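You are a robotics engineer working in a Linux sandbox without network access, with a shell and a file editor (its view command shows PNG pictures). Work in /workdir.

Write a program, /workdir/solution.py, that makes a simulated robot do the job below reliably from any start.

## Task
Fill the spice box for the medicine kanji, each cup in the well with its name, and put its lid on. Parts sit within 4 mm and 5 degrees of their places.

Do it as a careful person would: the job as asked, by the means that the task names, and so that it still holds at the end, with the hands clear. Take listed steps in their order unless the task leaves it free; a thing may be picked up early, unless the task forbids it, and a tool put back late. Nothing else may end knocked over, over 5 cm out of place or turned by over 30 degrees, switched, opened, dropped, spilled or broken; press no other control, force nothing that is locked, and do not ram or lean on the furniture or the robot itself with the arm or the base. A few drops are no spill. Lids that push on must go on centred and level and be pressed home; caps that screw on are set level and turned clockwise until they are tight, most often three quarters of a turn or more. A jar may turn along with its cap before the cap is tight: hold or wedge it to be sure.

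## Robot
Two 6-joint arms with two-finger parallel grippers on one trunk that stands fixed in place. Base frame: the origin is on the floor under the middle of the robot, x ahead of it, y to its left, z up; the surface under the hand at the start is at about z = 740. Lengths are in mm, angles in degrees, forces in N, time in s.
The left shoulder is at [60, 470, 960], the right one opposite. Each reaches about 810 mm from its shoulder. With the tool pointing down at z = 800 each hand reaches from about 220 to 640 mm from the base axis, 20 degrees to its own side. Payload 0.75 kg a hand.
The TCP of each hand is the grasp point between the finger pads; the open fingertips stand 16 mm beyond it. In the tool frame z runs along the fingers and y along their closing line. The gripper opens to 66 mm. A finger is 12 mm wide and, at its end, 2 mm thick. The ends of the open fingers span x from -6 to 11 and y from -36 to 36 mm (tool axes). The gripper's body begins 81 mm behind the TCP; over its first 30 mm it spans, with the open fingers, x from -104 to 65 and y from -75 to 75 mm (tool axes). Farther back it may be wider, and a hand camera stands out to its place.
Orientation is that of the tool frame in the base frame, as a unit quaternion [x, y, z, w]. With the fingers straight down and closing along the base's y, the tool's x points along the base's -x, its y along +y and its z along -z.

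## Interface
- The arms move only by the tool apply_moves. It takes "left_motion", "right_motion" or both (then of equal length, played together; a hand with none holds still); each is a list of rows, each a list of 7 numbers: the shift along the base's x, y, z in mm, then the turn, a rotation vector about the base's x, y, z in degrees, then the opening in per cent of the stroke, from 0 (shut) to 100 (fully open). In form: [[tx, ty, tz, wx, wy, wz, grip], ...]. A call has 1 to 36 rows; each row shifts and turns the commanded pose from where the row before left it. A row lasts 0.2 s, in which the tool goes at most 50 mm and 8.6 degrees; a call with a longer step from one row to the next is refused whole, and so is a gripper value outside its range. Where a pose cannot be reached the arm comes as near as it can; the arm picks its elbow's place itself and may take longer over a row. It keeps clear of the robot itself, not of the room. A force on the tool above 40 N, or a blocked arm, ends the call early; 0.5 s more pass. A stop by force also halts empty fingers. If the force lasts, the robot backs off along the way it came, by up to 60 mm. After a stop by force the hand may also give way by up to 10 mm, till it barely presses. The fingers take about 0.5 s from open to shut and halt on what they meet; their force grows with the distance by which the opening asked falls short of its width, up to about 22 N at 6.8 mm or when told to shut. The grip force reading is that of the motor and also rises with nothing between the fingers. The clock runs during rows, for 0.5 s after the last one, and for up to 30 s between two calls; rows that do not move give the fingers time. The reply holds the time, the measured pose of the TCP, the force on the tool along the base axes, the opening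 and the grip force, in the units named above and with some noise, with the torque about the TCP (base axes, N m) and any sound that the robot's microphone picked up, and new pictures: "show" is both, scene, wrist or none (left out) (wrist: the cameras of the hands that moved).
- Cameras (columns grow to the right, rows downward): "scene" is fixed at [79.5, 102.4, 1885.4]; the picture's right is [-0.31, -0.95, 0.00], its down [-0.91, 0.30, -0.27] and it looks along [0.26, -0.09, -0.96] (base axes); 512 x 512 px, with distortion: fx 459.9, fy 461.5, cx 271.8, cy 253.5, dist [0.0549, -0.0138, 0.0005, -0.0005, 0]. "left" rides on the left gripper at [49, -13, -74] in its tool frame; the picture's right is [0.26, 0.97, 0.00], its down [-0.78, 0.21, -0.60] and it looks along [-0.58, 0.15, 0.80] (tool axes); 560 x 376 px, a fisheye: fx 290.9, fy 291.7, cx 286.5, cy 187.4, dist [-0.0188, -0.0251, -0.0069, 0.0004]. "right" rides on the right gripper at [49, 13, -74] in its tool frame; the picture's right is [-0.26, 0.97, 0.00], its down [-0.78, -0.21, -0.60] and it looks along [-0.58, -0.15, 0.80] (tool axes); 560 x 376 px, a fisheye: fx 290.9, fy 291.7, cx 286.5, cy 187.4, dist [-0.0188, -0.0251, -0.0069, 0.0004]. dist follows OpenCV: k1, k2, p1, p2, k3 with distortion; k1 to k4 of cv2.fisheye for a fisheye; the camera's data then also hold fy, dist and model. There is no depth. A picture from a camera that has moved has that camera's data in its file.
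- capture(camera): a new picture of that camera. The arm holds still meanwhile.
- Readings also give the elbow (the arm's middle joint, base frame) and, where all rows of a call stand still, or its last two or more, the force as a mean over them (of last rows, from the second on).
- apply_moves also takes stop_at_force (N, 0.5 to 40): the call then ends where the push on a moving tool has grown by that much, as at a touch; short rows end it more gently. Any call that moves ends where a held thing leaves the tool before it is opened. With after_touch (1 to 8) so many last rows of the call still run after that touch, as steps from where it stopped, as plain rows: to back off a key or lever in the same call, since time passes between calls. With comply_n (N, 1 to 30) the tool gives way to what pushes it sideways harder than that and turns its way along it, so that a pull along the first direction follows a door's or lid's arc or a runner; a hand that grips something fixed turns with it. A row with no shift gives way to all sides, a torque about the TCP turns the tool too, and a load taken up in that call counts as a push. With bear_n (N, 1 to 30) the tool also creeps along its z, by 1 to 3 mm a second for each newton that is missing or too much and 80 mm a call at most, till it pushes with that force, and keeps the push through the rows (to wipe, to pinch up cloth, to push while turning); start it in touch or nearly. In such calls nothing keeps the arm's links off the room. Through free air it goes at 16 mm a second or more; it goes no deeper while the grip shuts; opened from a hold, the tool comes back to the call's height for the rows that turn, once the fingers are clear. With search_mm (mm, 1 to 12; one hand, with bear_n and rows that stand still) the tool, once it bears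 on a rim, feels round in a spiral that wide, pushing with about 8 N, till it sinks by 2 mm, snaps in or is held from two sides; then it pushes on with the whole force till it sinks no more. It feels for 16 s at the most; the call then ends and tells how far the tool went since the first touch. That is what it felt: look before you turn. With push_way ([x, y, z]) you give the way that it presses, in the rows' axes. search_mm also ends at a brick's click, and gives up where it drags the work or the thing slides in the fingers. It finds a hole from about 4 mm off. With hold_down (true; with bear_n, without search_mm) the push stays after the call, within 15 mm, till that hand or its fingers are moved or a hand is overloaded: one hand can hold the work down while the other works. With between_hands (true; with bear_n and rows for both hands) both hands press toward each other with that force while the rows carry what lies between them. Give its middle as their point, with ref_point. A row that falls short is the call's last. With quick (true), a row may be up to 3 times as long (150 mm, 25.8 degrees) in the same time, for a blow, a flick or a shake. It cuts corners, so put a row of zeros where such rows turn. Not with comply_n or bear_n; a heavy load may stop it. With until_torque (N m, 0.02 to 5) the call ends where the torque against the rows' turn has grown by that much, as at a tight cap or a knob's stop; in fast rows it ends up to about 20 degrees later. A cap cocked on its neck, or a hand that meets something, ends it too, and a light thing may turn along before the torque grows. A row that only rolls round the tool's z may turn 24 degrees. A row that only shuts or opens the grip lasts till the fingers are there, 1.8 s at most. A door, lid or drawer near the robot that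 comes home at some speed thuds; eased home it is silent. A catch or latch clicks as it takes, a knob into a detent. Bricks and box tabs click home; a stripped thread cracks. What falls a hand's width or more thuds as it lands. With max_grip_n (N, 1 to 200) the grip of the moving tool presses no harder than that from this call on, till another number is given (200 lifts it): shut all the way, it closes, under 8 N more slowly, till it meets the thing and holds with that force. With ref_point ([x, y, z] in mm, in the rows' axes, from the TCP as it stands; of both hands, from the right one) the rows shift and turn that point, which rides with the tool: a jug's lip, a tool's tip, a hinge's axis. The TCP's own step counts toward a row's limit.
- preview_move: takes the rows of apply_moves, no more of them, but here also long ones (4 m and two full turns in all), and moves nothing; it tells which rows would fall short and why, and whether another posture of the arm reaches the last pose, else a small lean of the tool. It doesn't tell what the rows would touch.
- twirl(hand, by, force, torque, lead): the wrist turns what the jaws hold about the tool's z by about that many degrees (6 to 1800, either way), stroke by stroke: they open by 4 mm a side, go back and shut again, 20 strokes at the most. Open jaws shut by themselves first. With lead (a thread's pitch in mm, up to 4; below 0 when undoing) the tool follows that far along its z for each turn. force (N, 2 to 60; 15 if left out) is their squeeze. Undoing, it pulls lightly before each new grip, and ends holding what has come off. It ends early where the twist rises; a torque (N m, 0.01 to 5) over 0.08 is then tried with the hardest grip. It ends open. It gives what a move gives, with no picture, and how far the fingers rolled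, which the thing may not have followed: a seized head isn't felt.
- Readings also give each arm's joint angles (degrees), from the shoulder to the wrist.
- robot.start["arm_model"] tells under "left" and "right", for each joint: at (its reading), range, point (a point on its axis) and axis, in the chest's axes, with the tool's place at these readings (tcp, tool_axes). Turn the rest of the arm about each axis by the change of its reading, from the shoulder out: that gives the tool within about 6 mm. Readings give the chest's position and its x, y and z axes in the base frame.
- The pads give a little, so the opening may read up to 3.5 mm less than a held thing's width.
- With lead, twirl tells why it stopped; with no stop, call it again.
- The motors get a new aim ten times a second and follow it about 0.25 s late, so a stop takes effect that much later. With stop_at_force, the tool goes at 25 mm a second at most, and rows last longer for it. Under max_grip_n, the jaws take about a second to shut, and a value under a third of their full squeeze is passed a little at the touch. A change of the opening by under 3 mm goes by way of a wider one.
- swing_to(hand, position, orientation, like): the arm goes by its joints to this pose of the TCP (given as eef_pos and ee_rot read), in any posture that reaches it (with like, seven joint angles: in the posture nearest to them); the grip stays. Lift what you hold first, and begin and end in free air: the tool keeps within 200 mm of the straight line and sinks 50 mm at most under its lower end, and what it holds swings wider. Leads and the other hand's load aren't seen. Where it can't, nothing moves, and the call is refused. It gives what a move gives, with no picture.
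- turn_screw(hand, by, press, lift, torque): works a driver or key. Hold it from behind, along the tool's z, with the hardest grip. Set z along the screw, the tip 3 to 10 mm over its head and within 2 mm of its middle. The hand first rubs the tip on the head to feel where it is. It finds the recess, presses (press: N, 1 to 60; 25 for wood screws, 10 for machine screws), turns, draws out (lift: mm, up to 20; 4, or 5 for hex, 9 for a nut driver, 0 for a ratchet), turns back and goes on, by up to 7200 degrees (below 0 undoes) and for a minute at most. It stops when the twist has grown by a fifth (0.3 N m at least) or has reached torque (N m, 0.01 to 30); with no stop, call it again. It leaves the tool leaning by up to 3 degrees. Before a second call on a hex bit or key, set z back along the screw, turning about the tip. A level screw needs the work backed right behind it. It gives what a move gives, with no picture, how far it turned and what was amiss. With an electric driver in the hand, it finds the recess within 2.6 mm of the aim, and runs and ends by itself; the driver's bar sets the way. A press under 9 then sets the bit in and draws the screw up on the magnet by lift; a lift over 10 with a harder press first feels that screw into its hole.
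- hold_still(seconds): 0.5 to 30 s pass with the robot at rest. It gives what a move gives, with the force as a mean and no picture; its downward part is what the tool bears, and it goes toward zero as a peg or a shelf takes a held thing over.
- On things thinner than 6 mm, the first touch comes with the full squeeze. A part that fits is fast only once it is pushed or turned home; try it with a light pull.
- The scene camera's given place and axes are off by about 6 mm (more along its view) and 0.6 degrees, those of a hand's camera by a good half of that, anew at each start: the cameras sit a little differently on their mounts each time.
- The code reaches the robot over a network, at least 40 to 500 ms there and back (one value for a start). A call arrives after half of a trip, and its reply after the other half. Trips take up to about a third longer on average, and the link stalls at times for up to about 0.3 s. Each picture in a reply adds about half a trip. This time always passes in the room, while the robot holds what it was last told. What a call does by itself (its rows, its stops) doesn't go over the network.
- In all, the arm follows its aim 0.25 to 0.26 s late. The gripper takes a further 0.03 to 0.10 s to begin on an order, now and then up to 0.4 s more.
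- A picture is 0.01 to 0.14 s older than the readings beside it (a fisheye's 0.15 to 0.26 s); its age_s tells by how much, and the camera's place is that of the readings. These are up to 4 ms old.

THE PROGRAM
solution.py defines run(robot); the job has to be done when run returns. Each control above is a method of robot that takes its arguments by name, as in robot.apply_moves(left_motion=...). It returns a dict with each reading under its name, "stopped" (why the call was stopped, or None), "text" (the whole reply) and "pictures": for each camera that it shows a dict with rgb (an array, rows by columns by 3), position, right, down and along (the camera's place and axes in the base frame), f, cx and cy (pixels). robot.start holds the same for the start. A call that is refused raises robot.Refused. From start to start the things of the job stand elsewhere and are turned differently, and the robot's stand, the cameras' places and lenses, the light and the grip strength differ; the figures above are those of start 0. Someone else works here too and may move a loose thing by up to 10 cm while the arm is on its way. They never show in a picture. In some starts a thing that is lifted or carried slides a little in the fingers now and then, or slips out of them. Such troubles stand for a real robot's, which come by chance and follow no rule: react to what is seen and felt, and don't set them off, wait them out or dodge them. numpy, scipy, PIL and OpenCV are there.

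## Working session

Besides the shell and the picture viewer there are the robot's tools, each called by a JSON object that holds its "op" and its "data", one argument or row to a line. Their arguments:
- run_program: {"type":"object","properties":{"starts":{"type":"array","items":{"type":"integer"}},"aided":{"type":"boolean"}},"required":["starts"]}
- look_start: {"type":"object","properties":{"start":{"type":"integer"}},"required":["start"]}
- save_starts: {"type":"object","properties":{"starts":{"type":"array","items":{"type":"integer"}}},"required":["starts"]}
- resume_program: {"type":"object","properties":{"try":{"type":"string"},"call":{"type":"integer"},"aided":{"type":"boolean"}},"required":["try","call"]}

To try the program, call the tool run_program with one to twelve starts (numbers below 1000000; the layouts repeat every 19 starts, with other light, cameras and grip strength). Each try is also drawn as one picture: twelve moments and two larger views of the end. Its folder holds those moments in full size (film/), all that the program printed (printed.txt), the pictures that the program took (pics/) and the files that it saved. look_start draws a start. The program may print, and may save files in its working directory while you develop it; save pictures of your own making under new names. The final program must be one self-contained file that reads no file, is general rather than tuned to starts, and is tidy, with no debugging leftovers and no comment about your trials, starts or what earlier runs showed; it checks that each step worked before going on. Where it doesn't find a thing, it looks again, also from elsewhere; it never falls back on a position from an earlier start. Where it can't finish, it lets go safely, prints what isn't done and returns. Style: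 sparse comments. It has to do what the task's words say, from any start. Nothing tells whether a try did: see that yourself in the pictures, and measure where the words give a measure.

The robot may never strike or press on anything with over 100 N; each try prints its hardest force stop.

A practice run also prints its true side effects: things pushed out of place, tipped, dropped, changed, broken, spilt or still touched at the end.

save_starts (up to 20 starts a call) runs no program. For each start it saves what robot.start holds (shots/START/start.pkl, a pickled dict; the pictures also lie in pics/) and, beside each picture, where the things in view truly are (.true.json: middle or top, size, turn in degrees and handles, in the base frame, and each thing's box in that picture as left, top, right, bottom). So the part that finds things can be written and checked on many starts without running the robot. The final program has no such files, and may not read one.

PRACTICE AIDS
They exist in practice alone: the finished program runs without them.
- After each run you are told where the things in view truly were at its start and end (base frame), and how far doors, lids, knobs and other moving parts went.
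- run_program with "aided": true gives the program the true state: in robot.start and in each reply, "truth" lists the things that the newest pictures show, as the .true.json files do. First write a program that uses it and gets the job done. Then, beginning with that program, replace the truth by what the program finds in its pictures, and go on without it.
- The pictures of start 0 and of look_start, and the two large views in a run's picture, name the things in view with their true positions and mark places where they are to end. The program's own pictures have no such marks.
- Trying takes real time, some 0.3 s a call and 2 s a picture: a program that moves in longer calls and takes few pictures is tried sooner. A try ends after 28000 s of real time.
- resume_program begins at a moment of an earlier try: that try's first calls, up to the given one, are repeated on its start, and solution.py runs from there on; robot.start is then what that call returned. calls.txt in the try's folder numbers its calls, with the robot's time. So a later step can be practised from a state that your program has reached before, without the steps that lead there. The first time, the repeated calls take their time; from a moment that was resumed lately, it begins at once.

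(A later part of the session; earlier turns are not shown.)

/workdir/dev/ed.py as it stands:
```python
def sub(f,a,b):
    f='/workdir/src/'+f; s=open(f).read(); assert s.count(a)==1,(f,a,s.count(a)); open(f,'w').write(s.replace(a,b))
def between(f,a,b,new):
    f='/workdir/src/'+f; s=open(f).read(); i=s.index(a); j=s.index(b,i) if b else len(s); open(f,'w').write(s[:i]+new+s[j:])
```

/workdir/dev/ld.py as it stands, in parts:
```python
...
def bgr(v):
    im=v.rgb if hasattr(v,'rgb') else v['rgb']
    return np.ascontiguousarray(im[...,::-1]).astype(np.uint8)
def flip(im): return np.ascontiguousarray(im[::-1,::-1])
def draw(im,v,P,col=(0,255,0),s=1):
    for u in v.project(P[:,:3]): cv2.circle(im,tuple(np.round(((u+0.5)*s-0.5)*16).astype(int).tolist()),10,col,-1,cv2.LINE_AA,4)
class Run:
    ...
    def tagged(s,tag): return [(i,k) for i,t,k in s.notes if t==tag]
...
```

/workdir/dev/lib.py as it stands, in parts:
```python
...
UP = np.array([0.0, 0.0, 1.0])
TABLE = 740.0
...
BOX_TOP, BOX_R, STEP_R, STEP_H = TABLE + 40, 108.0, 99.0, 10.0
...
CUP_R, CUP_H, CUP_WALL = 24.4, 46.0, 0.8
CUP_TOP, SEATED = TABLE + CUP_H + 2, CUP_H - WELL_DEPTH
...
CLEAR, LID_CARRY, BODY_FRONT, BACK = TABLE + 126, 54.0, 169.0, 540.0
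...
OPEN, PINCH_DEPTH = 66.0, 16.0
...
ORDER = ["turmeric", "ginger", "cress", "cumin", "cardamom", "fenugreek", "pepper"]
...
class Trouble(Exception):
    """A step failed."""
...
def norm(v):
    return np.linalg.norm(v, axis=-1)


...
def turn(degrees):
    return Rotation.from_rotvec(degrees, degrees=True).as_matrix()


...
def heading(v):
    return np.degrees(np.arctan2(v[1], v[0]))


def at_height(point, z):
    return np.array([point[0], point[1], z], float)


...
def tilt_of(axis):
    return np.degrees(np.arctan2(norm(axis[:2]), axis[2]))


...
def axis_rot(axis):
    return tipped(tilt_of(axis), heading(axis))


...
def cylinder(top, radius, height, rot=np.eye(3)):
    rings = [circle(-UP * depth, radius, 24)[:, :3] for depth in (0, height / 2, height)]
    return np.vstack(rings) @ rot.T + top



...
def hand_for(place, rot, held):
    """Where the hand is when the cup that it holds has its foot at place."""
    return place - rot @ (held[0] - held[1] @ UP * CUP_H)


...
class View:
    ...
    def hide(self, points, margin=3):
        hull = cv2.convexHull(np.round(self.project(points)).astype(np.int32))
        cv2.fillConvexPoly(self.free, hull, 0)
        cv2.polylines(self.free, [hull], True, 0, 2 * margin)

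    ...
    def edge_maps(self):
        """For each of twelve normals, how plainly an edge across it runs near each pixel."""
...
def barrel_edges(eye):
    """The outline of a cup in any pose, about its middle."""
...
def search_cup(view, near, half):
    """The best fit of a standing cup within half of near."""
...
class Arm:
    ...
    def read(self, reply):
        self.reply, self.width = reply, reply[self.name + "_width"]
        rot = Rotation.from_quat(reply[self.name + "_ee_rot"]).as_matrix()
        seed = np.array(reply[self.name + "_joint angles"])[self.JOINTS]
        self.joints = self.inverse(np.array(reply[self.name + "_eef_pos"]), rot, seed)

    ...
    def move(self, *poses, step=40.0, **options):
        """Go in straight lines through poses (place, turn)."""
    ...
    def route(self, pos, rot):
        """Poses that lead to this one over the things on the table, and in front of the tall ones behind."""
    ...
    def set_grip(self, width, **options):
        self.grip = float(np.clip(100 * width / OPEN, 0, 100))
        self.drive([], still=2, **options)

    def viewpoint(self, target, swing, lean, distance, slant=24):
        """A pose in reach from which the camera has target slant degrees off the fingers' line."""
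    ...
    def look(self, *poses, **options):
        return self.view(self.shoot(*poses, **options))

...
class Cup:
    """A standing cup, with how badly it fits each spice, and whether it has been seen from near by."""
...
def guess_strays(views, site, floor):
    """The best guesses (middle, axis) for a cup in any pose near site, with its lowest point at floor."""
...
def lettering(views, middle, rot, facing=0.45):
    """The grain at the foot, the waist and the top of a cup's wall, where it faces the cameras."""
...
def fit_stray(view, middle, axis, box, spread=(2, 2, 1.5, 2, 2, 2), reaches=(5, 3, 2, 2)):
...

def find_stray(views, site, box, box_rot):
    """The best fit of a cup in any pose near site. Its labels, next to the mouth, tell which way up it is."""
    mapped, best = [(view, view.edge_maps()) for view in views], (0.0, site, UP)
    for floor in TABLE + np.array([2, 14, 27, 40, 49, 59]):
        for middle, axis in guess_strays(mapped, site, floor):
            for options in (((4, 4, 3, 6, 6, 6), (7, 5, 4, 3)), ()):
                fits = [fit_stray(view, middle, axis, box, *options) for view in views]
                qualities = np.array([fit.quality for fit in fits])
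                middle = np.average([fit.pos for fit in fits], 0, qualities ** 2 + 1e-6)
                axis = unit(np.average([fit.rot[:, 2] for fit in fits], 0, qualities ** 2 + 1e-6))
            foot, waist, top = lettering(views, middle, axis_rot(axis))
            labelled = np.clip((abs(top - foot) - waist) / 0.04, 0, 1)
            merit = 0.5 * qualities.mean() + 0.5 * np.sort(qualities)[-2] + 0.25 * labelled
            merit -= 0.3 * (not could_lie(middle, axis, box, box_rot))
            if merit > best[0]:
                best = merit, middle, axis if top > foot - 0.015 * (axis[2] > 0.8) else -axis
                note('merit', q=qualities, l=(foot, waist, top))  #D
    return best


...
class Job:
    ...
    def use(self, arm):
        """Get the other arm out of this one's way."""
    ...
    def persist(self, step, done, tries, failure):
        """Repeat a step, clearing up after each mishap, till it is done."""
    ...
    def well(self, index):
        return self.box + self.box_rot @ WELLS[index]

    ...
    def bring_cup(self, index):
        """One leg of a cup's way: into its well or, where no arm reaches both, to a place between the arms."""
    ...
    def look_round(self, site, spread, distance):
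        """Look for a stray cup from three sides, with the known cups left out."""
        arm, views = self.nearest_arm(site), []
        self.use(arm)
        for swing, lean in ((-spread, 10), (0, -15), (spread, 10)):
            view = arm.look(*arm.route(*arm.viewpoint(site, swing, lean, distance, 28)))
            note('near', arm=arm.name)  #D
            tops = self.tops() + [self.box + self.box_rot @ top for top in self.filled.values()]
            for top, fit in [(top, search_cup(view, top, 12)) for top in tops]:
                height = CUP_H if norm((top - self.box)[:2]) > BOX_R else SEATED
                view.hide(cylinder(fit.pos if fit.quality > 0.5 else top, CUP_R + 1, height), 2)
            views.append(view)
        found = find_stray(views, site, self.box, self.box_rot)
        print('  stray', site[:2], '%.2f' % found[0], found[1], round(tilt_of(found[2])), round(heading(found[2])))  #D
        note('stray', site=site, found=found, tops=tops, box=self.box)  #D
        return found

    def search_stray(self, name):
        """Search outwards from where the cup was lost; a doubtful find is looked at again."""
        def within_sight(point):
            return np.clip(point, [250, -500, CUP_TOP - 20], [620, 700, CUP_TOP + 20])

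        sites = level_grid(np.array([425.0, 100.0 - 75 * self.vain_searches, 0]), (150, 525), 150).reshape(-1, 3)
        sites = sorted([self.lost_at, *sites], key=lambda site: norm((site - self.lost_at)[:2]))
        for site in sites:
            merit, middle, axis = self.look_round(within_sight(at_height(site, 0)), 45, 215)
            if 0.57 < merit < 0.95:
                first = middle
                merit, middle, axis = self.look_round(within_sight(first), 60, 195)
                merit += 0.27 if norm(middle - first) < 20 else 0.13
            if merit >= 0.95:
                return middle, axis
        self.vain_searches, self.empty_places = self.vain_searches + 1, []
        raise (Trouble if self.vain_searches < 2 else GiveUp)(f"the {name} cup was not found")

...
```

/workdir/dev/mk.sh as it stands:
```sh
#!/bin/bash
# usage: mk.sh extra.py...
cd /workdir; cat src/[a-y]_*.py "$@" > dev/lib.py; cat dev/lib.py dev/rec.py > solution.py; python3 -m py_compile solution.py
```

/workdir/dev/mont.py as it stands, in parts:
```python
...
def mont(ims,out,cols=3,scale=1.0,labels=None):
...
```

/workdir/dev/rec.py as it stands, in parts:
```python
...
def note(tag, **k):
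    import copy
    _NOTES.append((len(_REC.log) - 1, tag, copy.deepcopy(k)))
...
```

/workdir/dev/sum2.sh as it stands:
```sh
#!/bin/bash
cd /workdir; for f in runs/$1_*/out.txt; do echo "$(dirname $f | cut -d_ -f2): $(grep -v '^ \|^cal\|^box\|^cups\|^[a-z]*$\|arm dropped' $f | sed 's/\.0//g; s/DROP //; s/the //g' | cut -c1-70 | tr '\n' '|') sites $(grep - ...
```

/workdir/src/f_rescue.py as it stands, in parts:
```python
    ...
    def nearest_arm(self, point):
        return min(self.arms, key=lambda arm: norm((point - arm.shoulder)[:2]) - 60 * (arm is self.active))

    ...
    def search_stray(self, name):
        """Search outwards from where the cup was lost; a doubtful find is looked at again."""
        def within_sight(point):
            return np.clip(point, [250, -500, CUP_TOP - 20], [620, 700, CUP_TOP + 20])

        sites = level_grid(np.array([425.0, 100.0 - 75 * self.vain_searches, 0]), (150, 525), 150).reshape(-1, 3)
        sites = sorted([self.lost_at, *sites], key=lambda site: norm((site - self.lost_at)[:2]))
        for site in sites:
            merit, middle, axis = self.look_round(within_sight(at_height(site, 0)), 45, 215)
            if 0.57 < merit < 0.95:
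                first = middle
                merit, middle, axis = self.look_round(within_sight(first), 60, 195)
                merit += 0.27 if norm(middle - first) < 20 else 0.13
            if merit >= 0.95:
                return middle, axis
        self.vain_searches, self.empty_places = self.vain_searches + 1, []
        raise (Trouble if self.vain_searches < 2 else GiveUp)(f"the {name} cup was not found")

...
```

View /workdir/v/a.png

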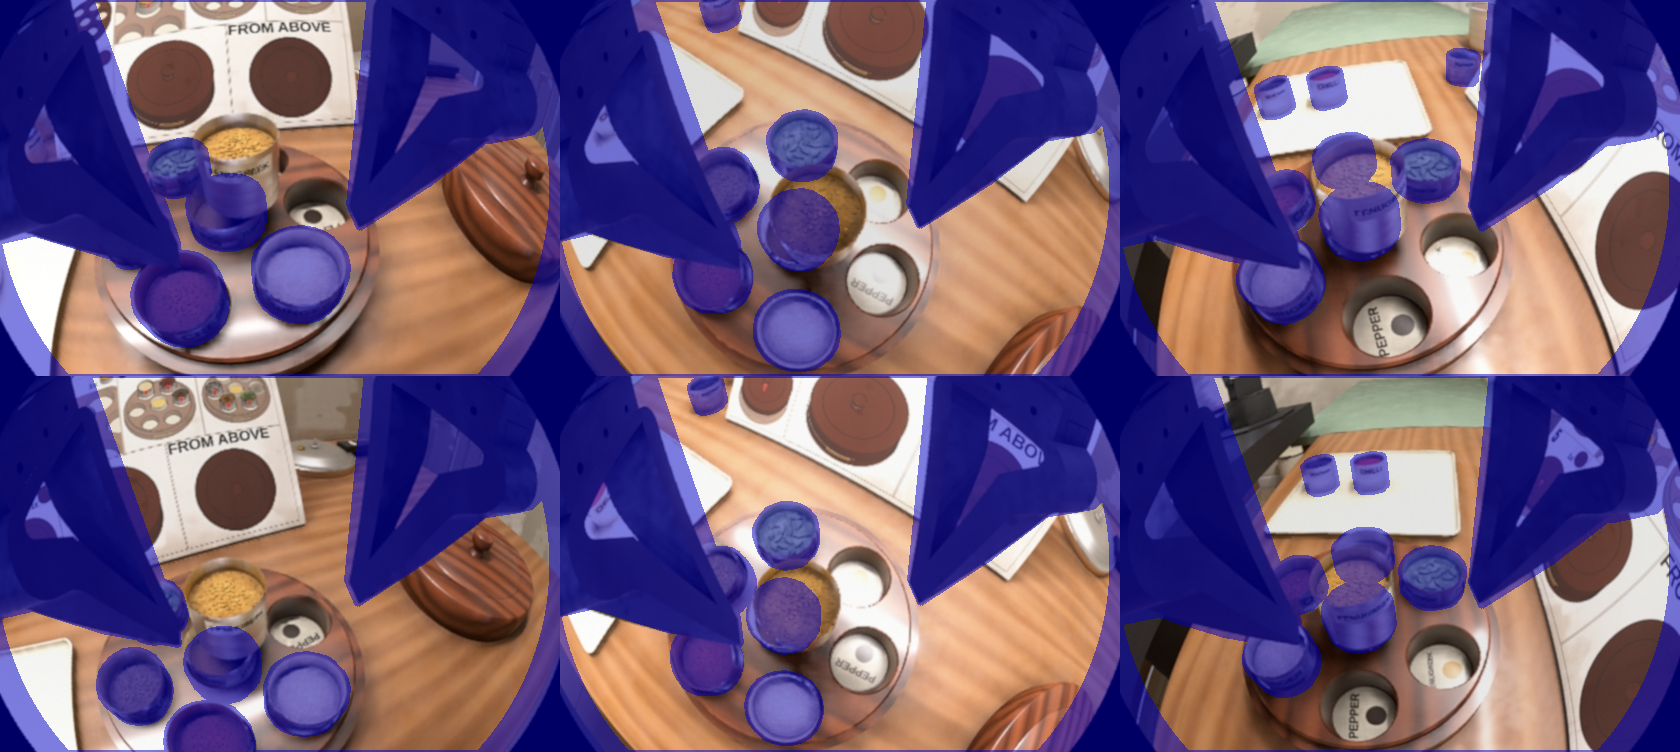

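```bash
cd /workdir; cat > dev/e1.py <<'E'
from ed import *
sub('d_world.py','''def find_stray(views, site, box, box_rot):
    """The best fit of a cup in any pose near site. Its labels, next to the mouth, tell which way up it is."""
    mapped, best = [(view, view.edge_maps()) for view in views], (0.0, site, UP)
    for floor in TABLE + np.array([2, 14, 27, 40, 49, 59]):
        for middle, axis in guess_strays(mapped, site, floor):''','''def find_stray(views, site, floors, box, box_rot):
    """The best fit of a cup in any pose near site. Its labels, next to the mouth, tell which way up it is."""
    mapped, best = [(view, view.edge_maps()) for view in views], (0.0, site, UP)
    for floor in floors:
        for middle, axis in guess_strays(mapped, site, TABLE + floor):''')
between('f_rescue.py','''            tops = self.tops() + [self.box + self.box_rot @ top for top in self.filled.values()]
            for top, fit''','''    def search_stray''','''            views.append(view)
        return self.spot_stray(views, site)

    def spot_stray(self, views, site):
        """Known cups are left out of the pictures; the seated ones only after a search on top of them."""
        finds, seated = [], [self.box + self.box_rot @ top for top in self.filled.values()]
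        for tops, height, floors in ((self.tops(), CUP_H, [59] * any(norm((top - site)[:2]) < 130 for top in seated)),
                                     (seated, SEATED, [2, 14, 27, 40, 49, 59])):
            for view in views:
                for top, fit in [(top, search_cup(view, top, 12)) for top in tops]:
                    view.hide(cylinder(fit.pos if fit.quality > 0.5 else top, CUP_R + 1, height), 2)
            finds.append(find_stray(views, site, floors, self.box, self.box_rot))
        for found in finds: print('  stray', site[:2], '%.2f' % found[0], found[1], round(tilt_of(found[2])), round(heading(found[2])))  #D
        note('stray', site=site, found=max(finds, key=lambda find: find[0]), tops=self.tops() + seated, box=self.box, box_rot=self.box_rot)  #D
        return max(finds, key=lambda find: find[0])

''')
E
python3 dev/e1.py; sed -n 1,34p src/f_rescue.py; bash dev/mk.sh dev/x16.py
cat > dev/u101.py <<'E'
from ld import *
import lib,io,contextlib
from multiprocessing import Pool
def one(a):
    d,j=a
    R=RS[d]; st=R.tagged('stray'); nr=R.tagged('near'); i,n=st[j]
    views=[R.view(i) for i,_ in nr[3*j:3*j+3]]
    job=Job.__new__(Job); job.box=n['box']
    bx=[k for ii,k in R.tagged('box') if ii<=i and k['fit'][2]>0.5]
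    job.box_rot=bx[-1]['fit'][1] if bx else turn(UP*R.cal['right']['yaw'])
    job.filled={k:(t-job.box)@job.box_rot for k,t in enumerate(n['tops']) if norm((t-job.box)[:2])<BOX_R}
    job.cups={k:Cup(t,None) for k,t in enumerate(n['tops']) if norm((t-job.box)[:2])>=BOX_R}
    if not any(norm((t-n['site'])[:2])<130 and norm((t-job.box)[:2])<BOX_R for t in n['tops']): return None
    s=io.StringIO(); t=time.process_time()
    with contextlib.redirect_stdout(s): job.spot_stray(views,n['site'])
    return d[5:],j,'old %.2f'%n['found'][0],s.getvalue().replace('\n',' |').replace('stray',''),round(time.process_time()-t)
RS={d:Run(d) for d in sys.argv[1:]}
jobs=[(d,j) for d in RS for j in range(min(len(RS[d].tagged('stray')),16))]
with Pool(4) as p:
    for r in p.imap(one,jobs):
        if r: print(*r)
E
nproc; time python3 dev/u101.py runs/049_start22 runs/049_start26 runs/049_start28 runs/049_start32
```

```text
    # A cup that has fallen

    def nearest_arm(self, point):
        return min(self.arms, key=lambda arm: norm((point - arm.shoulder)[:2]) - 60 * (arm is self.active))

    def look_round(self, site, spread, distance):
        """Look for a stray cup from three sides, with the known cups left out."""
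        arm, views = self.nearest_arm(site), []
        self.use(arm)
        for swing, lean in ((-spread, 10), (0, -15), (spread, 10)):
            view = arm.look(*arm.route(*arm.viewpoint(site, swing, lean, distance, 28)))
            note('near', arm=arm.name)  #D
            views.append(view)
        return self.spot_stray(views, site)

    def spot_stray(self, views, site):
        """Known cups are left out of the pictures; the seated ones only after a search on top of them."""
        finds, seated = [], [self.box + self.box_rot @ top for top in self.filled.values()]
        for tops, height, floors in ((self.tops(), CUP_H, [59] * any(norm((top - site)[:2]) < 130 for top in seated)),
                                     (seated, SEATED, [2, 14, 27, 40, 49, 59])):
            for view in views:
                for top, fit in [(top, search_cup(view, top, 12)) for top in tops]:
                    view.hide(cylinder(fit.pos if fit.quality > 0.5 else top, CUP_R + 1, height), 2)
            finds.append(find_stray(views, site, floors, self.box, self.box_rot))
        for found in finds: print('  stray', site[:2], '%.2f' % found[0], found[1], round(tilt_of(found[2])), round(heading(found[2])))  #D
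        note('stray', site=site, found=max(finds, key=lambda find: find[0]), tops=self.tops() + seated, box=self.box, box_rot=self.box_rot)  #D
        return max(finds, key=lambda find: find[0])

    def search_stray(self, name):
        """Search outwards from where the cup was lost; a doubtful find is looked at again."""
        def within_sight(point):
            return np.clip(point, [250, -500, CUP_TOP - 20], [620, 700, CUP_TOP + 20])

2
049_start22 1 old 0.81    [399.61  -1.26] 0.45 [469.42   2.86 831.1 ] 135 179 |   [399.61  -1.26] 0.81 [496.73 -40.06 802.57] 88 14 | 12
049_start22 2 old 0.95    [496.73 -40.06] 0.33 [417.63 -59.87 830.78] 40 -92 |   [496.73 -40.06] 0.95 [495.47 -41.06 802.72] 88 13 | 12
049_start22 3 old 1.01    [ 332.  -203.5] 0.53 [ 350.   -135.75  820.72] 88 -84 |   [ 332.  -203.5] 1.01 [ 334.19 -201.33  761.05] 89 -39 | 11
049_start22 4 old 0.75    [417.18 -54.84] 1.07 [425.21 -67.65 819.4 ] 0 -89 |   [417.18 -54.84] 0.75 [425.66 -68.26 819.49] 0 -46 | 12
049_start22 5 old 0.58    [425.66 -68.26] 1.08 [424.31 -68.29 820.14] 0 -106 |   [425.66 -68.26] 0.58 [ 420.97 -121.98  773.66] 3 -7 | 10
049_start22 6 old 0.64    [ 425. -125.] 0.69 [424.45 -65.53 819.08] 0 139 |   [ 425. -125.] 0.64 [499.74 -61.   815.07] 129 178 | 11
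049_start22 7 old 0.46    [499.74 -61.  ] 0.77 [424.51 -69.03 819.45] 180 36 |   [499.74 -61.  ] 0.46 [415.99 -76.01 832.82] 134 -94 | 10
049_start22 8 old 0.46    [425.  25.] 0.61 [424.74 -68.58 819.93] 1 -92 |   [425.  25.] 0.46 [438.3  -72.5  824.43] 47 163 | 10
049_start22 9 old 0.39    [ 275. -125.] 0.47 [ 332.6  -121.65  829.46] 115 -145 |   [ 275. -125.] 0.39 [ 331.62 -127.48  818.81] 59 160 | 10
049_start22 10 old 0.38    [275.  25.] 0.33 [344.99 -71.63 828.11] 24 121 |   [275.  25.] 0.38 [330.47 -62.41 807.23] 90 -171 | 10
049_start22 12 old 0.46    [575.  25.] 0.27 [510.51  19.14 834.44] 139 179 |   [575.  25.] 0.46 [516.02  -5.88 813.04] 121 179 | 10
049_start26 1 old 0.80    [ 445.48 -157.99] 0.39 [ 426.   -104.63  830.89] 139 -61 |   [ 445.48 -157.99] 0.80 [ 478.85 -219.55  796.85] 44 25 | 10
049_start26 2 old 0.88    [ 478.85 -219.55] 0.59 [ 541.57 -198.17  834.46] 130 -179 |   [ 478.85 -219.55] 0.88 [ 480.04 -221.2   787.97] 44 24 | 10
049_start26 3 old 0.99    [ 408.44 -106.88] 0.43 [ 402.44 -151.7   832.29] 139 -87 |   [ 408.44 -106.88] 0.99 [ 414.35 -181.26  789.46] 40 113 | 10
049_start28 0 old 1.10    [401.15 -50.9 ] 0.53 [473.75 -71.29 831.38] 134 -178 |   [401.15 -50.9 ] 1.10 [406.05 -53.77 801.12] 1 136 | 10
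049_start32 0 old 1.02    [417.31 -86.22] 0.30 [483.52 -39.23 832.42] 132 179 |   [417.31 -86.22] 1.02 [ 459.73 -150.83  800.61] 0 -2 | 11
real	1m30.590s
user	2m49.797s
sys	0m3.915s
```

```bash
cd /workdir; cat > dev/e1.py <<'E'
from ed import *
sub('f_rescue.py','''        """Look for a stray cup from three sides, with the known cups left out."""
        arm, views = self.nearest_arm(site), []
        self.use(arm)
        for swing, lean in ((-spread, 10), (0, -15), (spread, 10)):
            view = arm.look(*arm.route(*arm.viewpoint(site, swing, lean, distance, 28)))
            note('near', arm=arm.name)  #D
            views.append(view)
        return self.spot_stray(views, site)
''','''        """Look for a stray cup from three sides."""
        arm, views = self.nearest_arm(site), []
        self.use(arm)
        for swing, lean in ((-spread, 10), (0, -15), (spread, 10)):
            views.append(arm.look(*arm.route(*arm.viewpoint(site, swing, lean, distance, 28))))
            note('near', arm=arm.name)  #D
        return self.spot_stray(views, site)
''')
sub('f_rescue.py','''        for tops, height, floors in ((self.tops(), CUP_H, [59] * any(norm((top - site)[:2]) < 130 for top in seated)),
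                                     (seated, SEATED, [2, 14, 27, 40, 49, 59])):''','''        stacked = [59] if any(norm((top - site)[:2]) < 130 for top in seated) else []
        for tops, height, floors in ((self.tops(), CUP_H, stacked), (seated, SEATED, [2, 14, 27, 40, 49, 59])):''')
sub('f_rescue.py','''        for found in finds: print('  stray', site[:2], '%.2f' % found[0], found[1], round(tilt_of(found[2])), round(heading(found[2])))  #D
''','''        for found in sorted(finds, key=lambda find: -find[0])[:1]: print('  stray', site[:2], '%.2f' % found[0], found[1], round(tilt_of(found[2])), round(heading(found[2])), '%.2f' % finds[0][0])  #D
''')
E
python3 dev/e1.py
cat > dev/x17.py <<'E'


def run(robot):
    np.set_printoptions(precision=1, suppress=True, linewidth=200)
    rng = np.random.default_rng(int(abs(robot.start['left_eef_pos'][0]) * 10) + SEED)
    job = Job(robot)
    job.persist(job.set_up, lambda: job.box_seen, 4, "x")
    insert = job.insert; todo = set(ORDER[1:])
    def dropping_insert(arm, index, held, rot):
        name = ORDER[index]
        if name not in todo: return insert(arm, index, held, rot)
        todo.discard(name)
        k = int(rng.integers(0, index)); r = rng.uniform(0, 40) if index > 1 else 8
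        spot = job.well(k) + turn(UP * rng.uniform(0, 360)) @ [r, 0, 0]
        pos = at_height(hand_for(spot, rot, held), CLEAR)
        arm.move(*arm.route(pos, rot)); arm.set_grip(OPEN); robot.hold_still(seconds=2)
        arm.move((at_height(arm.pos, CLEAR + 30), rot))
        t = {t['name']: t for t in robot.capture(camera='scene')['truth']}.get(name + ' cup')
        print('DROP', name, k, round(r), t and (t['centre'], t['tilt'], t['yaw']))
        raise Trouble('the arm dropped')
    job.insert = dropping_insert
    try:
        for index, name in enumerate(ORDER):
            job.persist(lambda: job.bring_cup(index), lambda: index in job.filled, 14, f"the {name} cup is not in its well")
        print('done\n')
    except GiveUp as e: print('GAVE UP', e)
SEED = 1
E
bash dev/mk.sh dev/x17.py
```

```text
(no output)
```

{"op": "run_program", "data": {
  "starts": [22,35],
  "aided": true
}}

```text
start 22: the program ran to its end; ended at 1506 s after 362 calls; force stops 0; side effects: none; picture: runs/050_start22/film.png
truly, at the start (base frame, mm): spice box middle [418.0, -58.0, 760.0], turned 95.0 degrees; turmeric cup middle [293.0, 307.0, 767.0], turned -8.0 degrees; cumin cup middle [414.0, 335.0, 767.0], turned 62.0 degrees; cress cup middle [589.0, 388.0, 763.0], turned 122.0 degrees; ginger cup middle [295.0, 153.0, 767.0], turned -91.0 degrees; pepper cup middle [612.0, 254.0, 763.0], turned 108.0 degrees; fenugreek cup middle [474.0, 252.0, 767.0], turned -39.0 degrees; cardamom cup middle [402.0, 437.0, 763.0], turned -9.0 degrees; spice box lid middle [401.0, -375.0, 775.0], turned 20.0 degrees; chilli cup middle [386.0, 231.0, 767.0], turned -105.0 degrees; mustard cup middle [302.0, 238.0, 767.0], turned -98.0 degrees; cream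 tray middle [386.0, 231.0, 745.0], turned -95.0 degrees; paste cup middle [697.0, 265.0, 776.0], turned -90.0 degrees; leaflet middle [682.0, -20.0, 873.0], turned -92.0 degrees
truly, at the end (base frame, mm): spice box middle [418.0, -58.0, 760.0], turned 95.0 degrees; turmeric cup middle [418.0, -58.0, 776.0], turned -28.0 degrees; cumin cup middle [414.0, 335.0, 767.0], turned 62.0 degrees; cress cup middle [235.0, -116.0, 763.0], turned 138.0 degrees; ginger cup middle [362.0, -98.0, 776.0], turned -97.0 degrees; pepper cup middle [612.0, 254.0, 763.0], turned 108.0 degrees; fenugreek cup middle [474.0, 252.0, 767.0], turned -39.0 degrees; cardamom cup middle [402.0, 437.0, 763.0], turned -9.0 degrees; spice box lid middle [401.0, -375.0, 775.0], turned 20.0 degrees; small cooker middle [782.0, 375.0, 794.0], turned -90.0 degrees; paste cup middle [697.0, 265.0, 776.0], turned -90.0 degrees; chilli cup middle [386.0, 231.0, 767.0], turned -105.0 degrees; cream tray middle [386.0, 231.0, 745.0], turned -95.0 degrees; mustard cup middle [302.0, 238.0, 767.0], turned -98.0 degrees
GAVE UP the cress cup was not found

start 35: the program ran to its end; ended at 1231 s after 563 calls; force stops 0; side effects: none; picture: runs/050_start35/film.png
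truly, at the start (base frame, mm): spice box middle [429.0, -106.0, 760.0], turned -95.0 degrees; turmeric cup middle [397.0, 115.0, 767.0], turned -93.0 degrees; cumin cup middle [495.0, 398.0, 763.0], turned 164.0 degrees; cress cup middle [582.0, 220.0, 763.0], turned -17.0 degrees; ginger cup middle [312.0, 115.0, 767.0], turned -86.0 degrees; pepper cup middle [645.0, 349.0, 763.0], turned -117.0 degrees; fenugreek cup middle [494.0, 143.0, 767.0], turned 109.0 degrees; cardamom cup middle [359.0, 276.0, 767.0], turned 134.0 degrees; spice box lid middle [435.0, -471.0, 775.0], turned -72.0 degrees; chilli cup middle [397.0, 200.0, 767.0], turned -100.0 degrees; mustard cup middle [312.0, 200.0, 767.0], turned -93.0 degrees; cream tray middle [397.0, 200.0, 745.0], turned -90.0 degrees; leaflet middle [685.0, -87.0, 873.0], turned -91.0 degrees; paste cup middle [697.0, 215.0, 776.0], turned -90.0 degrees
truly, at the end (base frame, mm): spice box middle [429.0, -107.0, 760.0], turned -94.0 degrees; turmeric cup middle [429.0, -106.0, 776.0], turned -90.0 degrees; cumin cup middle [424.0, -174.0, 776.0], turned 135.0 degrees; cress cup middle [485.0, -145.0, 776.0], turned -108.0 degrees; ginger cup middle [490.0, -78.0, 776.0], turned -112.0 degrees; pepper cup middle [434.0, -39.0, 776.0], turned -165.0 degrees; fenugreek cup middle [373.0, -68.0, 776.0], turned 148.0 degrees; cardamom cup middle [367.0, -136.0, 776.0], turned 47.0 degrees; spice box lid middle [435.0, -471.0, 775.0], turned -72.0 degrees; leaflet middle [685.0, -87.0, 873.0], turned -91.0 degrees; mustard cup middle [312.0, 200.0, 767.0], turned -93.0 degrees; chilli cup middle [397.0, 200.0, 767.0], turned -100.0 degrees; cream tray middle [397.0, 200.0, 745.0], turned -90.0 degrees; paste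 cup middle [697.0, 215.0, 776.0], turned -90.0 degrees
done
```

```bash
cd /workdir; bash dev/sum2.sh 050; grep -n "DROP cress" -A 30 runs/050_start22/out.txt | cut -c1-200
```

```text
start22: ginger cup is not where it was|ginger 0 8 ([428, -65, 822], 0, -100)|cress 1 26 ([235, -116, 763], 180, 138)|cress cup was not found|GAVE UP cress cup was not found| sites 59 rescues 1
start35: ginger 0 8 ([438, -94, 822], 0, -111)|cress 0 1 ([433, -114, 822], 0, -92)|cumin 1 29 ([564, -107, 765], 90, 87)|cumin cup is not where it was|cardamom 0 9 ([427, -113, 822], 0, 69)|fenugreek 4 7 ([213, -92, 763], 180, 88)|fenugreek cup is not where it was|fenugreek cup is not where it was|pepper 3 11 ([388, -87, 822], 0, -144)| sites 12 rescues 8
96:DROP cress 1 26 ([235.0, -116.0, 763.0], 180, 138.0)
97-the arm dropped
98-cress
99-cups {'cumin': ([413.0, 337.0], 0.74, 0), 'cardamom': ([397.0, 437.0], 0.75, 1), 'fenugreek': ([473.0, 254.0], 0.87, 2), 'pepper': ([609.0, 259.0], 0.73, 0), 'chilli': ([385.0, 232.0], 0.94, 2), 'm
100-cups {'cumin': ([413.0, 337.0], 0.73, 1), 'cardamom': ([397.0, 437.0], 0.73, 1), 'fenugreek': ([473.0, 254.0], 0.86, 2), 'pepper': ([609.0, 258.0], 0.73, 1), 'chilli': ([385.0, 232.0], 0.94, 2), '
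101-  stray [341.9 -96.6] 0.53 [ 354.7 -123.1  819.5] 62 164 0.34
102-  stray [ 275. -125.] 0.70 [ 236.2 -114.3  761.4] 179 -129 0.32
103-  stray [ 250.  -114.3] 0.67 [ 235.4 -113.6  759.5] 2 -4 0.34
104-  stray [ 425. -125.] 0.59 [493.3 -68.3 822.3] 129 178 0.40
105-  stray [493.3 -68.3] 0.40 [477.7 -17.1 798.5] 112 3 0.25
106-  stray [275.  25.] 0.34 [351.1   2.2 810.7] 116 21 0.00
107-  stray [425.  25.] 0.44 [341.3 -10.6 830.3] 110 139 0.44
108-  stray [ 275. -275.] 0.57 [ 371.6 -174.6  777.3] 40 66 0.00
109-  stray [ 425. -275.] 0.43 [ 375.4 -182.7  784.1] 66 80 0.00
110-  stray [ 575. -125.] 0.26 [ 612.5 -160.6  773. ] 27 -124 0.00
111-  stray [575.  25.] 0.53 [515.7 -57.4 811.6] 120 178 0.00
112-  stray [275. 175.] 0.48 [274.6 261.4 778.2] 90 176 0.00
113-  stray [425. 175.] 0.54 [526.4 157.  775.9] 60 -3 0.00
114-  stray [ 575. -275.] 0.46 [ 479.3 -339.1  777.9] 89 23 0.00
115-  stray [ 275. -425.] 0.43 [ 182.8 -494.5  779. ] 95 -1 0.00
116-  stray [ 425. -425.] 0.26 [ 442.7 -353.9  775.9] 139 -155 0.00
117-  stray [575. 175.] 0.64 [604.4 162.8 772.8] 111 179 0.00
118-  stray [604.4 162.8] 0.45 [536.2 135.7 766.4] 91 176 0.00
119-  stray [ 575. -425.] 0.41 [ 481.5 -404.9  768.8] 88 -16 0.00
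120-  stray [275. 325.] 0.51 [276.8 337.2 778.6] 95 176 0.00
121-  stray [425. 325.] 0.41 [503.4 227.  786.7] 140 177 0.00
122-  stray [575. 325.] 0.32 [496.6 235.7 766.2] 92 0 0.00
123-  stray [275. 475.] 0.55 [213.7 435.4 766.9] 92 -179 0.00
124-  stray [425. 475.] 0.30 [459.6 386.  767.6] 91 87 0.00
125-  stray [575. 475.] 0.30 [490.5 537.7 773.4] 67 91 0.00
126-  stray [275. 625.] 0.48 [288.6 536.9 773. ] 68 91 0.00
```

```bash
cd /workdir; cat > dev/u100.py <<'E'
from ld import *
R=Run(sys.argv[1])
st=R.tagged('stray'); nr=R.tagged('near')
ims=[]
for j in map(int,sys.argv[2:]):
    f=st[j][1]['found']; print(j,st[j][1]['site'],f)
    for i,n in nr[3*j:3*j+3]:
        v=R.view(i); im=bgr(v)
        im[v.free<0.5]=im[v.free<0.5]*0.5+np.array([100,0,0])
        rot=axis_rot(f[2]); e=barrel_edges((v.pos-f[1])@rot)
        draw(im,v,e[:,:3]@rot.T+f[1])
        print(fit_stray(v,f[1],f[2],st[j][1]['box']).quality, lettering([v],f[1],rot))
        ims.append(flip(im))
mont(ims,'v/a.png',3,1.0)
E
grep -n '  stray \[' runs/050_start22/out.txt | head -5; python3 dev/u100.py runs/050_start22 2 3;  grep -n '  stray \[.*\[ 23' runs/050_start22/out.txt
```

```text
66:  stray [429.4 -64.8] 1.05 [429.7 -63.6 819.7] 0 -83 1.05
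101:  stray [341.9 -96.6] 0.53 [ 354.7 -123.1  819.5] 62 164 0.34
102:  stray [ 275. -125.] 0.70 [ 236.2 -114.3  761.4] 179 -129 0.32
103:  stray [ 250.  -114.3] 0.67 [ 235.4 -113.6  759.5] 2 -4 0.34
104:  stray [ 425. -125.] 0.59 [493.3 -68.3 822.3] 129 178 0.40
2 [ 275. -125.  768.] (np.float64(0.7036085376682888), array([ 236.15, -114.31,  761.38]), array([-0.01, -0.01, -1.  ]))
0.6742198650653546 [0. 0. 0.]
0.6585529576177183 [0. 0. 0.]
0.58756316 [0.   0.   0.02]
3 [ 250.   -114.31  768.  ] (np.float64(0.6656365471574961), array([ 235.38, -113.63,  759.5 ]), array([ 0.03, -0.  ,  1.  ]))
0.6039918379350142 [0.   0.   0.01]
0.5998903162339154 [0. 0. 0.]
0.8046331232244318 [0.02 0.   0.  ]
102:  stray [ 275. -125.] 0.70 [ 236.2 -114.3  761.4] 179 -129 0.32
103:  stray [ 250.  -114.3] 0.67 [ 235.4 -113.6  759.5] 2 -4 0.34
134:  stray [275. -50.] 0.72 [ 236.2 -114.2  759.5] 1 7 0.38
135:  stray [ 250.  -114.2] 0.68 [ 235.6 -113.7  760.2] 2 -8 0.39
137:  stray [ 275. -200.] 0.74 [ 237.  -113.5  760.2] 178 -160 0.00
138:  stray [ 250.  -113.5] 0.67 [ 235.7 -113.8  760.1] 1 11 0.38
```

View /workdir/v/a.png

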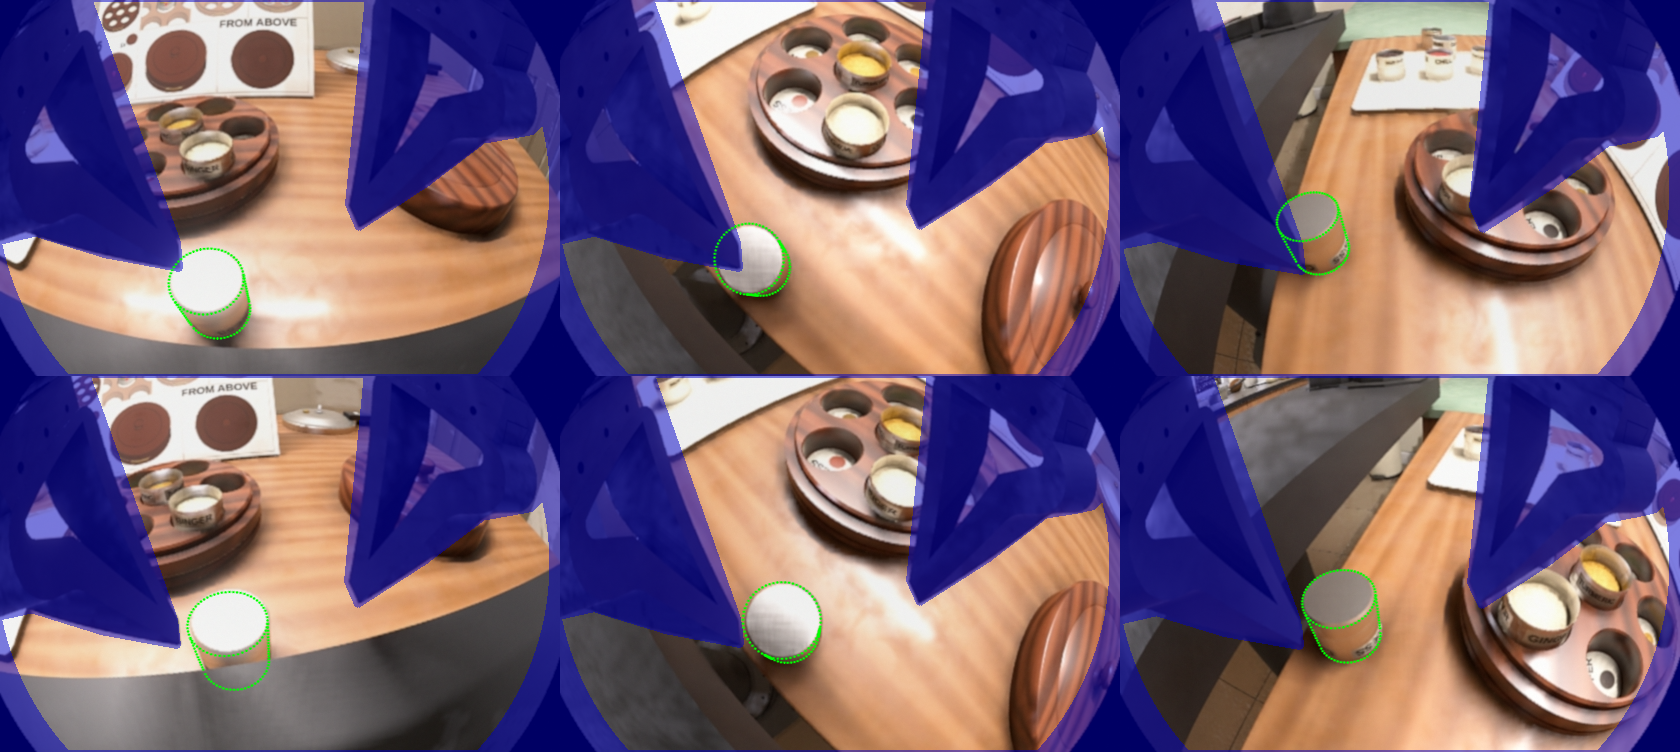

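```bash
cd /workdir; cat > dev/u102.py <<'E'
import re,glob,numpy as np
rows=[]
for f in sorted(glob.glob('runs/0[45]*/out.txt')):
    L=open(f).read().split('\n'); prev=None
    for i,l in enumerate(L):
        m=re.match(r'  stray \[(.*?)\] ([\d.]+) \[(.*?)\] (-?\d+) (-?\d+)',l)
        if not m: prev=None; continue
        site=np.array(m[1].split(),float); mer=float(m[2]); p=np.array(m[3].split(),float); t,h=np.radians([int(m[4]),int(m[5])])
        ax=np.array([np.sin(t)*np.cos(h),np.sin(t)*np.sin(h),np.cos(t)])
        if prev and 0.57<prev[0]<0.95 and np.linalg.norm(np.clip(prev[1][:2],[250,-500],[620,700])-site)<1:
            d=np.linalg.norm(p-prev[1]); a=np.degrees(np.arccos(min(1,abs(ax@prev[2]))))
            if d<25: print(f[5:-8],'%.2f %.2f d %.1f a %.0f'%(prev[0],mer,d,a),p,m[4],'| next:',L[i+1][:28])
            prev=None
        else: prev=(mer,p,ax)
E
python3 dev/u102.py
```

```text
045_start122 0.58 0.33 d 3.6 a 0 [682.1 172.6 792.8] 1 | next:   stray [ 580. -370.] 0.38 [
046_start122 0.81 1.13 d 2.3 a 1 [ 270.6 -147.6  760.4] 90 | next:   rescue plan 21.8 right [-2
047_start114 0.88 1.10 d 0.2 a 1 [313.2 -53.4 769.1] 44 | next:   rescue plan 1.7 right [-2.
047_start114 0.90 0.98 d 4.4 a 4 [307.3  50.6 762.6] 2 | next:   rescue plan 0.4 left [-2.5
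047_start114 0.82 1.10 d 0.7 a 0 [398.3 152.5 763. ] 1 | next:   rescue plan 0.4 left [-2.5
047_start114 0.94 1.05 d 0.9 a 1 [422.7 173.1 762.7] 1 | next:   rescue plan 0.4 left [-2.5
048_start15 0.86 0.88 d 1.0 a 1 [408.   72.1 762.3] 178 | next:   rescue plan 5.6 left [-2.5
048_start15 0.93 0.89 d 0.9 a 1 [385.9  68.6 762.3] 177 | next:   rescue plan 5.5 left [-2.5
048_start15 0.94 0.95 d 0.8 a 1 [402.3  54.6 766.1] 89 | next:   rescue plan 8.0 left [-2.5
048_start15 0.92 0.73 d 3.7 a 5 [409.8  -5.8 769.1] 19 | next:   rescue plan 1.0 left [-2.5
048_start9 0.84 0.80 d 0.5 a 0 [353.  118.4 762.4] 177 | next:   rescue plan 4.9 left [-2.5
049_start22 0.81 0.95 d 1.6 a 1 [495.5 -41.1 802.7] 88 | next:   rescue plan 65.2 right [-2
049_start22 0.70 0.57 d 3.1 a 2 [427.1 -69.9 817.3] 2 | next:   stray [425. -50.] 0.73 [42
049_start26 0.80 0.88 d 9.1 a 1 [ 480.  -221.2  788. ] 44 | next:   rescue plan 3.5 right [ -9
049_start28 0.62 0.91 d 8.7 a 5 [398.4 265.1 765.5] 90 | next:   rescue plan 20.1 left [-15
049_start32 0.75 0.71 d 0.3 a 1 [372.6  -1.1 769.2] 27 | next:   rescue plan 0.9 left [-2.5
049_start32 0.92 1.05 d 0.8 a 2 [400.6 225.1 767.4] 90 | next:   rescue plan 6.9 left [-2.5
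049_start32 0.66 0.91 d 2.9 a 2 [371.6  99.3 767.8] 89 | next:   rescue plan 8.9 left [-13.
050_start22 0.70 0.67 d 2.2 a 2 [ 235.4 -113.6  759.5] 2 | next:   stray [ 425. -125.] 0.59 [
050_start22 0.72 0.68 d 1.0 a 1 [ 235.6 -113.7  760.2] 2 | next:   stray [425. -50.] 0.54 [ 4
050_start22 0.74 0.67 d 1.3 a 1 [ 235.7 -113.8  760.1] 1 | next:   stray [ 425. -200.] 0.53 [
050_start22 0.79 0.53 d 18.3 a 4 [691.2 273.3 793.8] 3 | next:   stray [ 575. -500.] 0.24 [
050_start35 0.90 0.92 d 1.7 a 1 [ 568.2 -105.8  761.8] 87 | next:   rescue plan 112.1 right [-
050_start35 0.67 0.74 d 2.1 a 1 [214.9 -87.9 761.3] 177 | next:   rescue plan 5.2 right [-2.
050_start35 0.93 1.01 d 0.6 a 0 [ 3.313e+02 -5.000e-01  7.604e+02] 89 | next:   rescue plan 9.1 right [ 4.
```

```bash
cd /workdir; cat > dev/e1.py <<'E'
from ed import *
sub('f_rescue.py','''merit += 0.27 if norm(middle - first) < 20 else 0.13''','''merit += 0.36 if norm(middle - first) < 14 else 0.13''')
E
python3 dev/e1.py; python3 dev/final.py && cp v/final.py solution.py; md5sum solution.py; wc -l solution.py
```

```text
long []
unused {'_', 'run', '__init__'}
undefined set()
['print(trouble)', 'print("The box is filled and its lid is on.")', 'print(f"Stopped: {reason}. Not in place: {\', \'.join(left)}.")']
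b78f85449ded450b5af3508e09b415b4  solution.py
1514 solution.py
```

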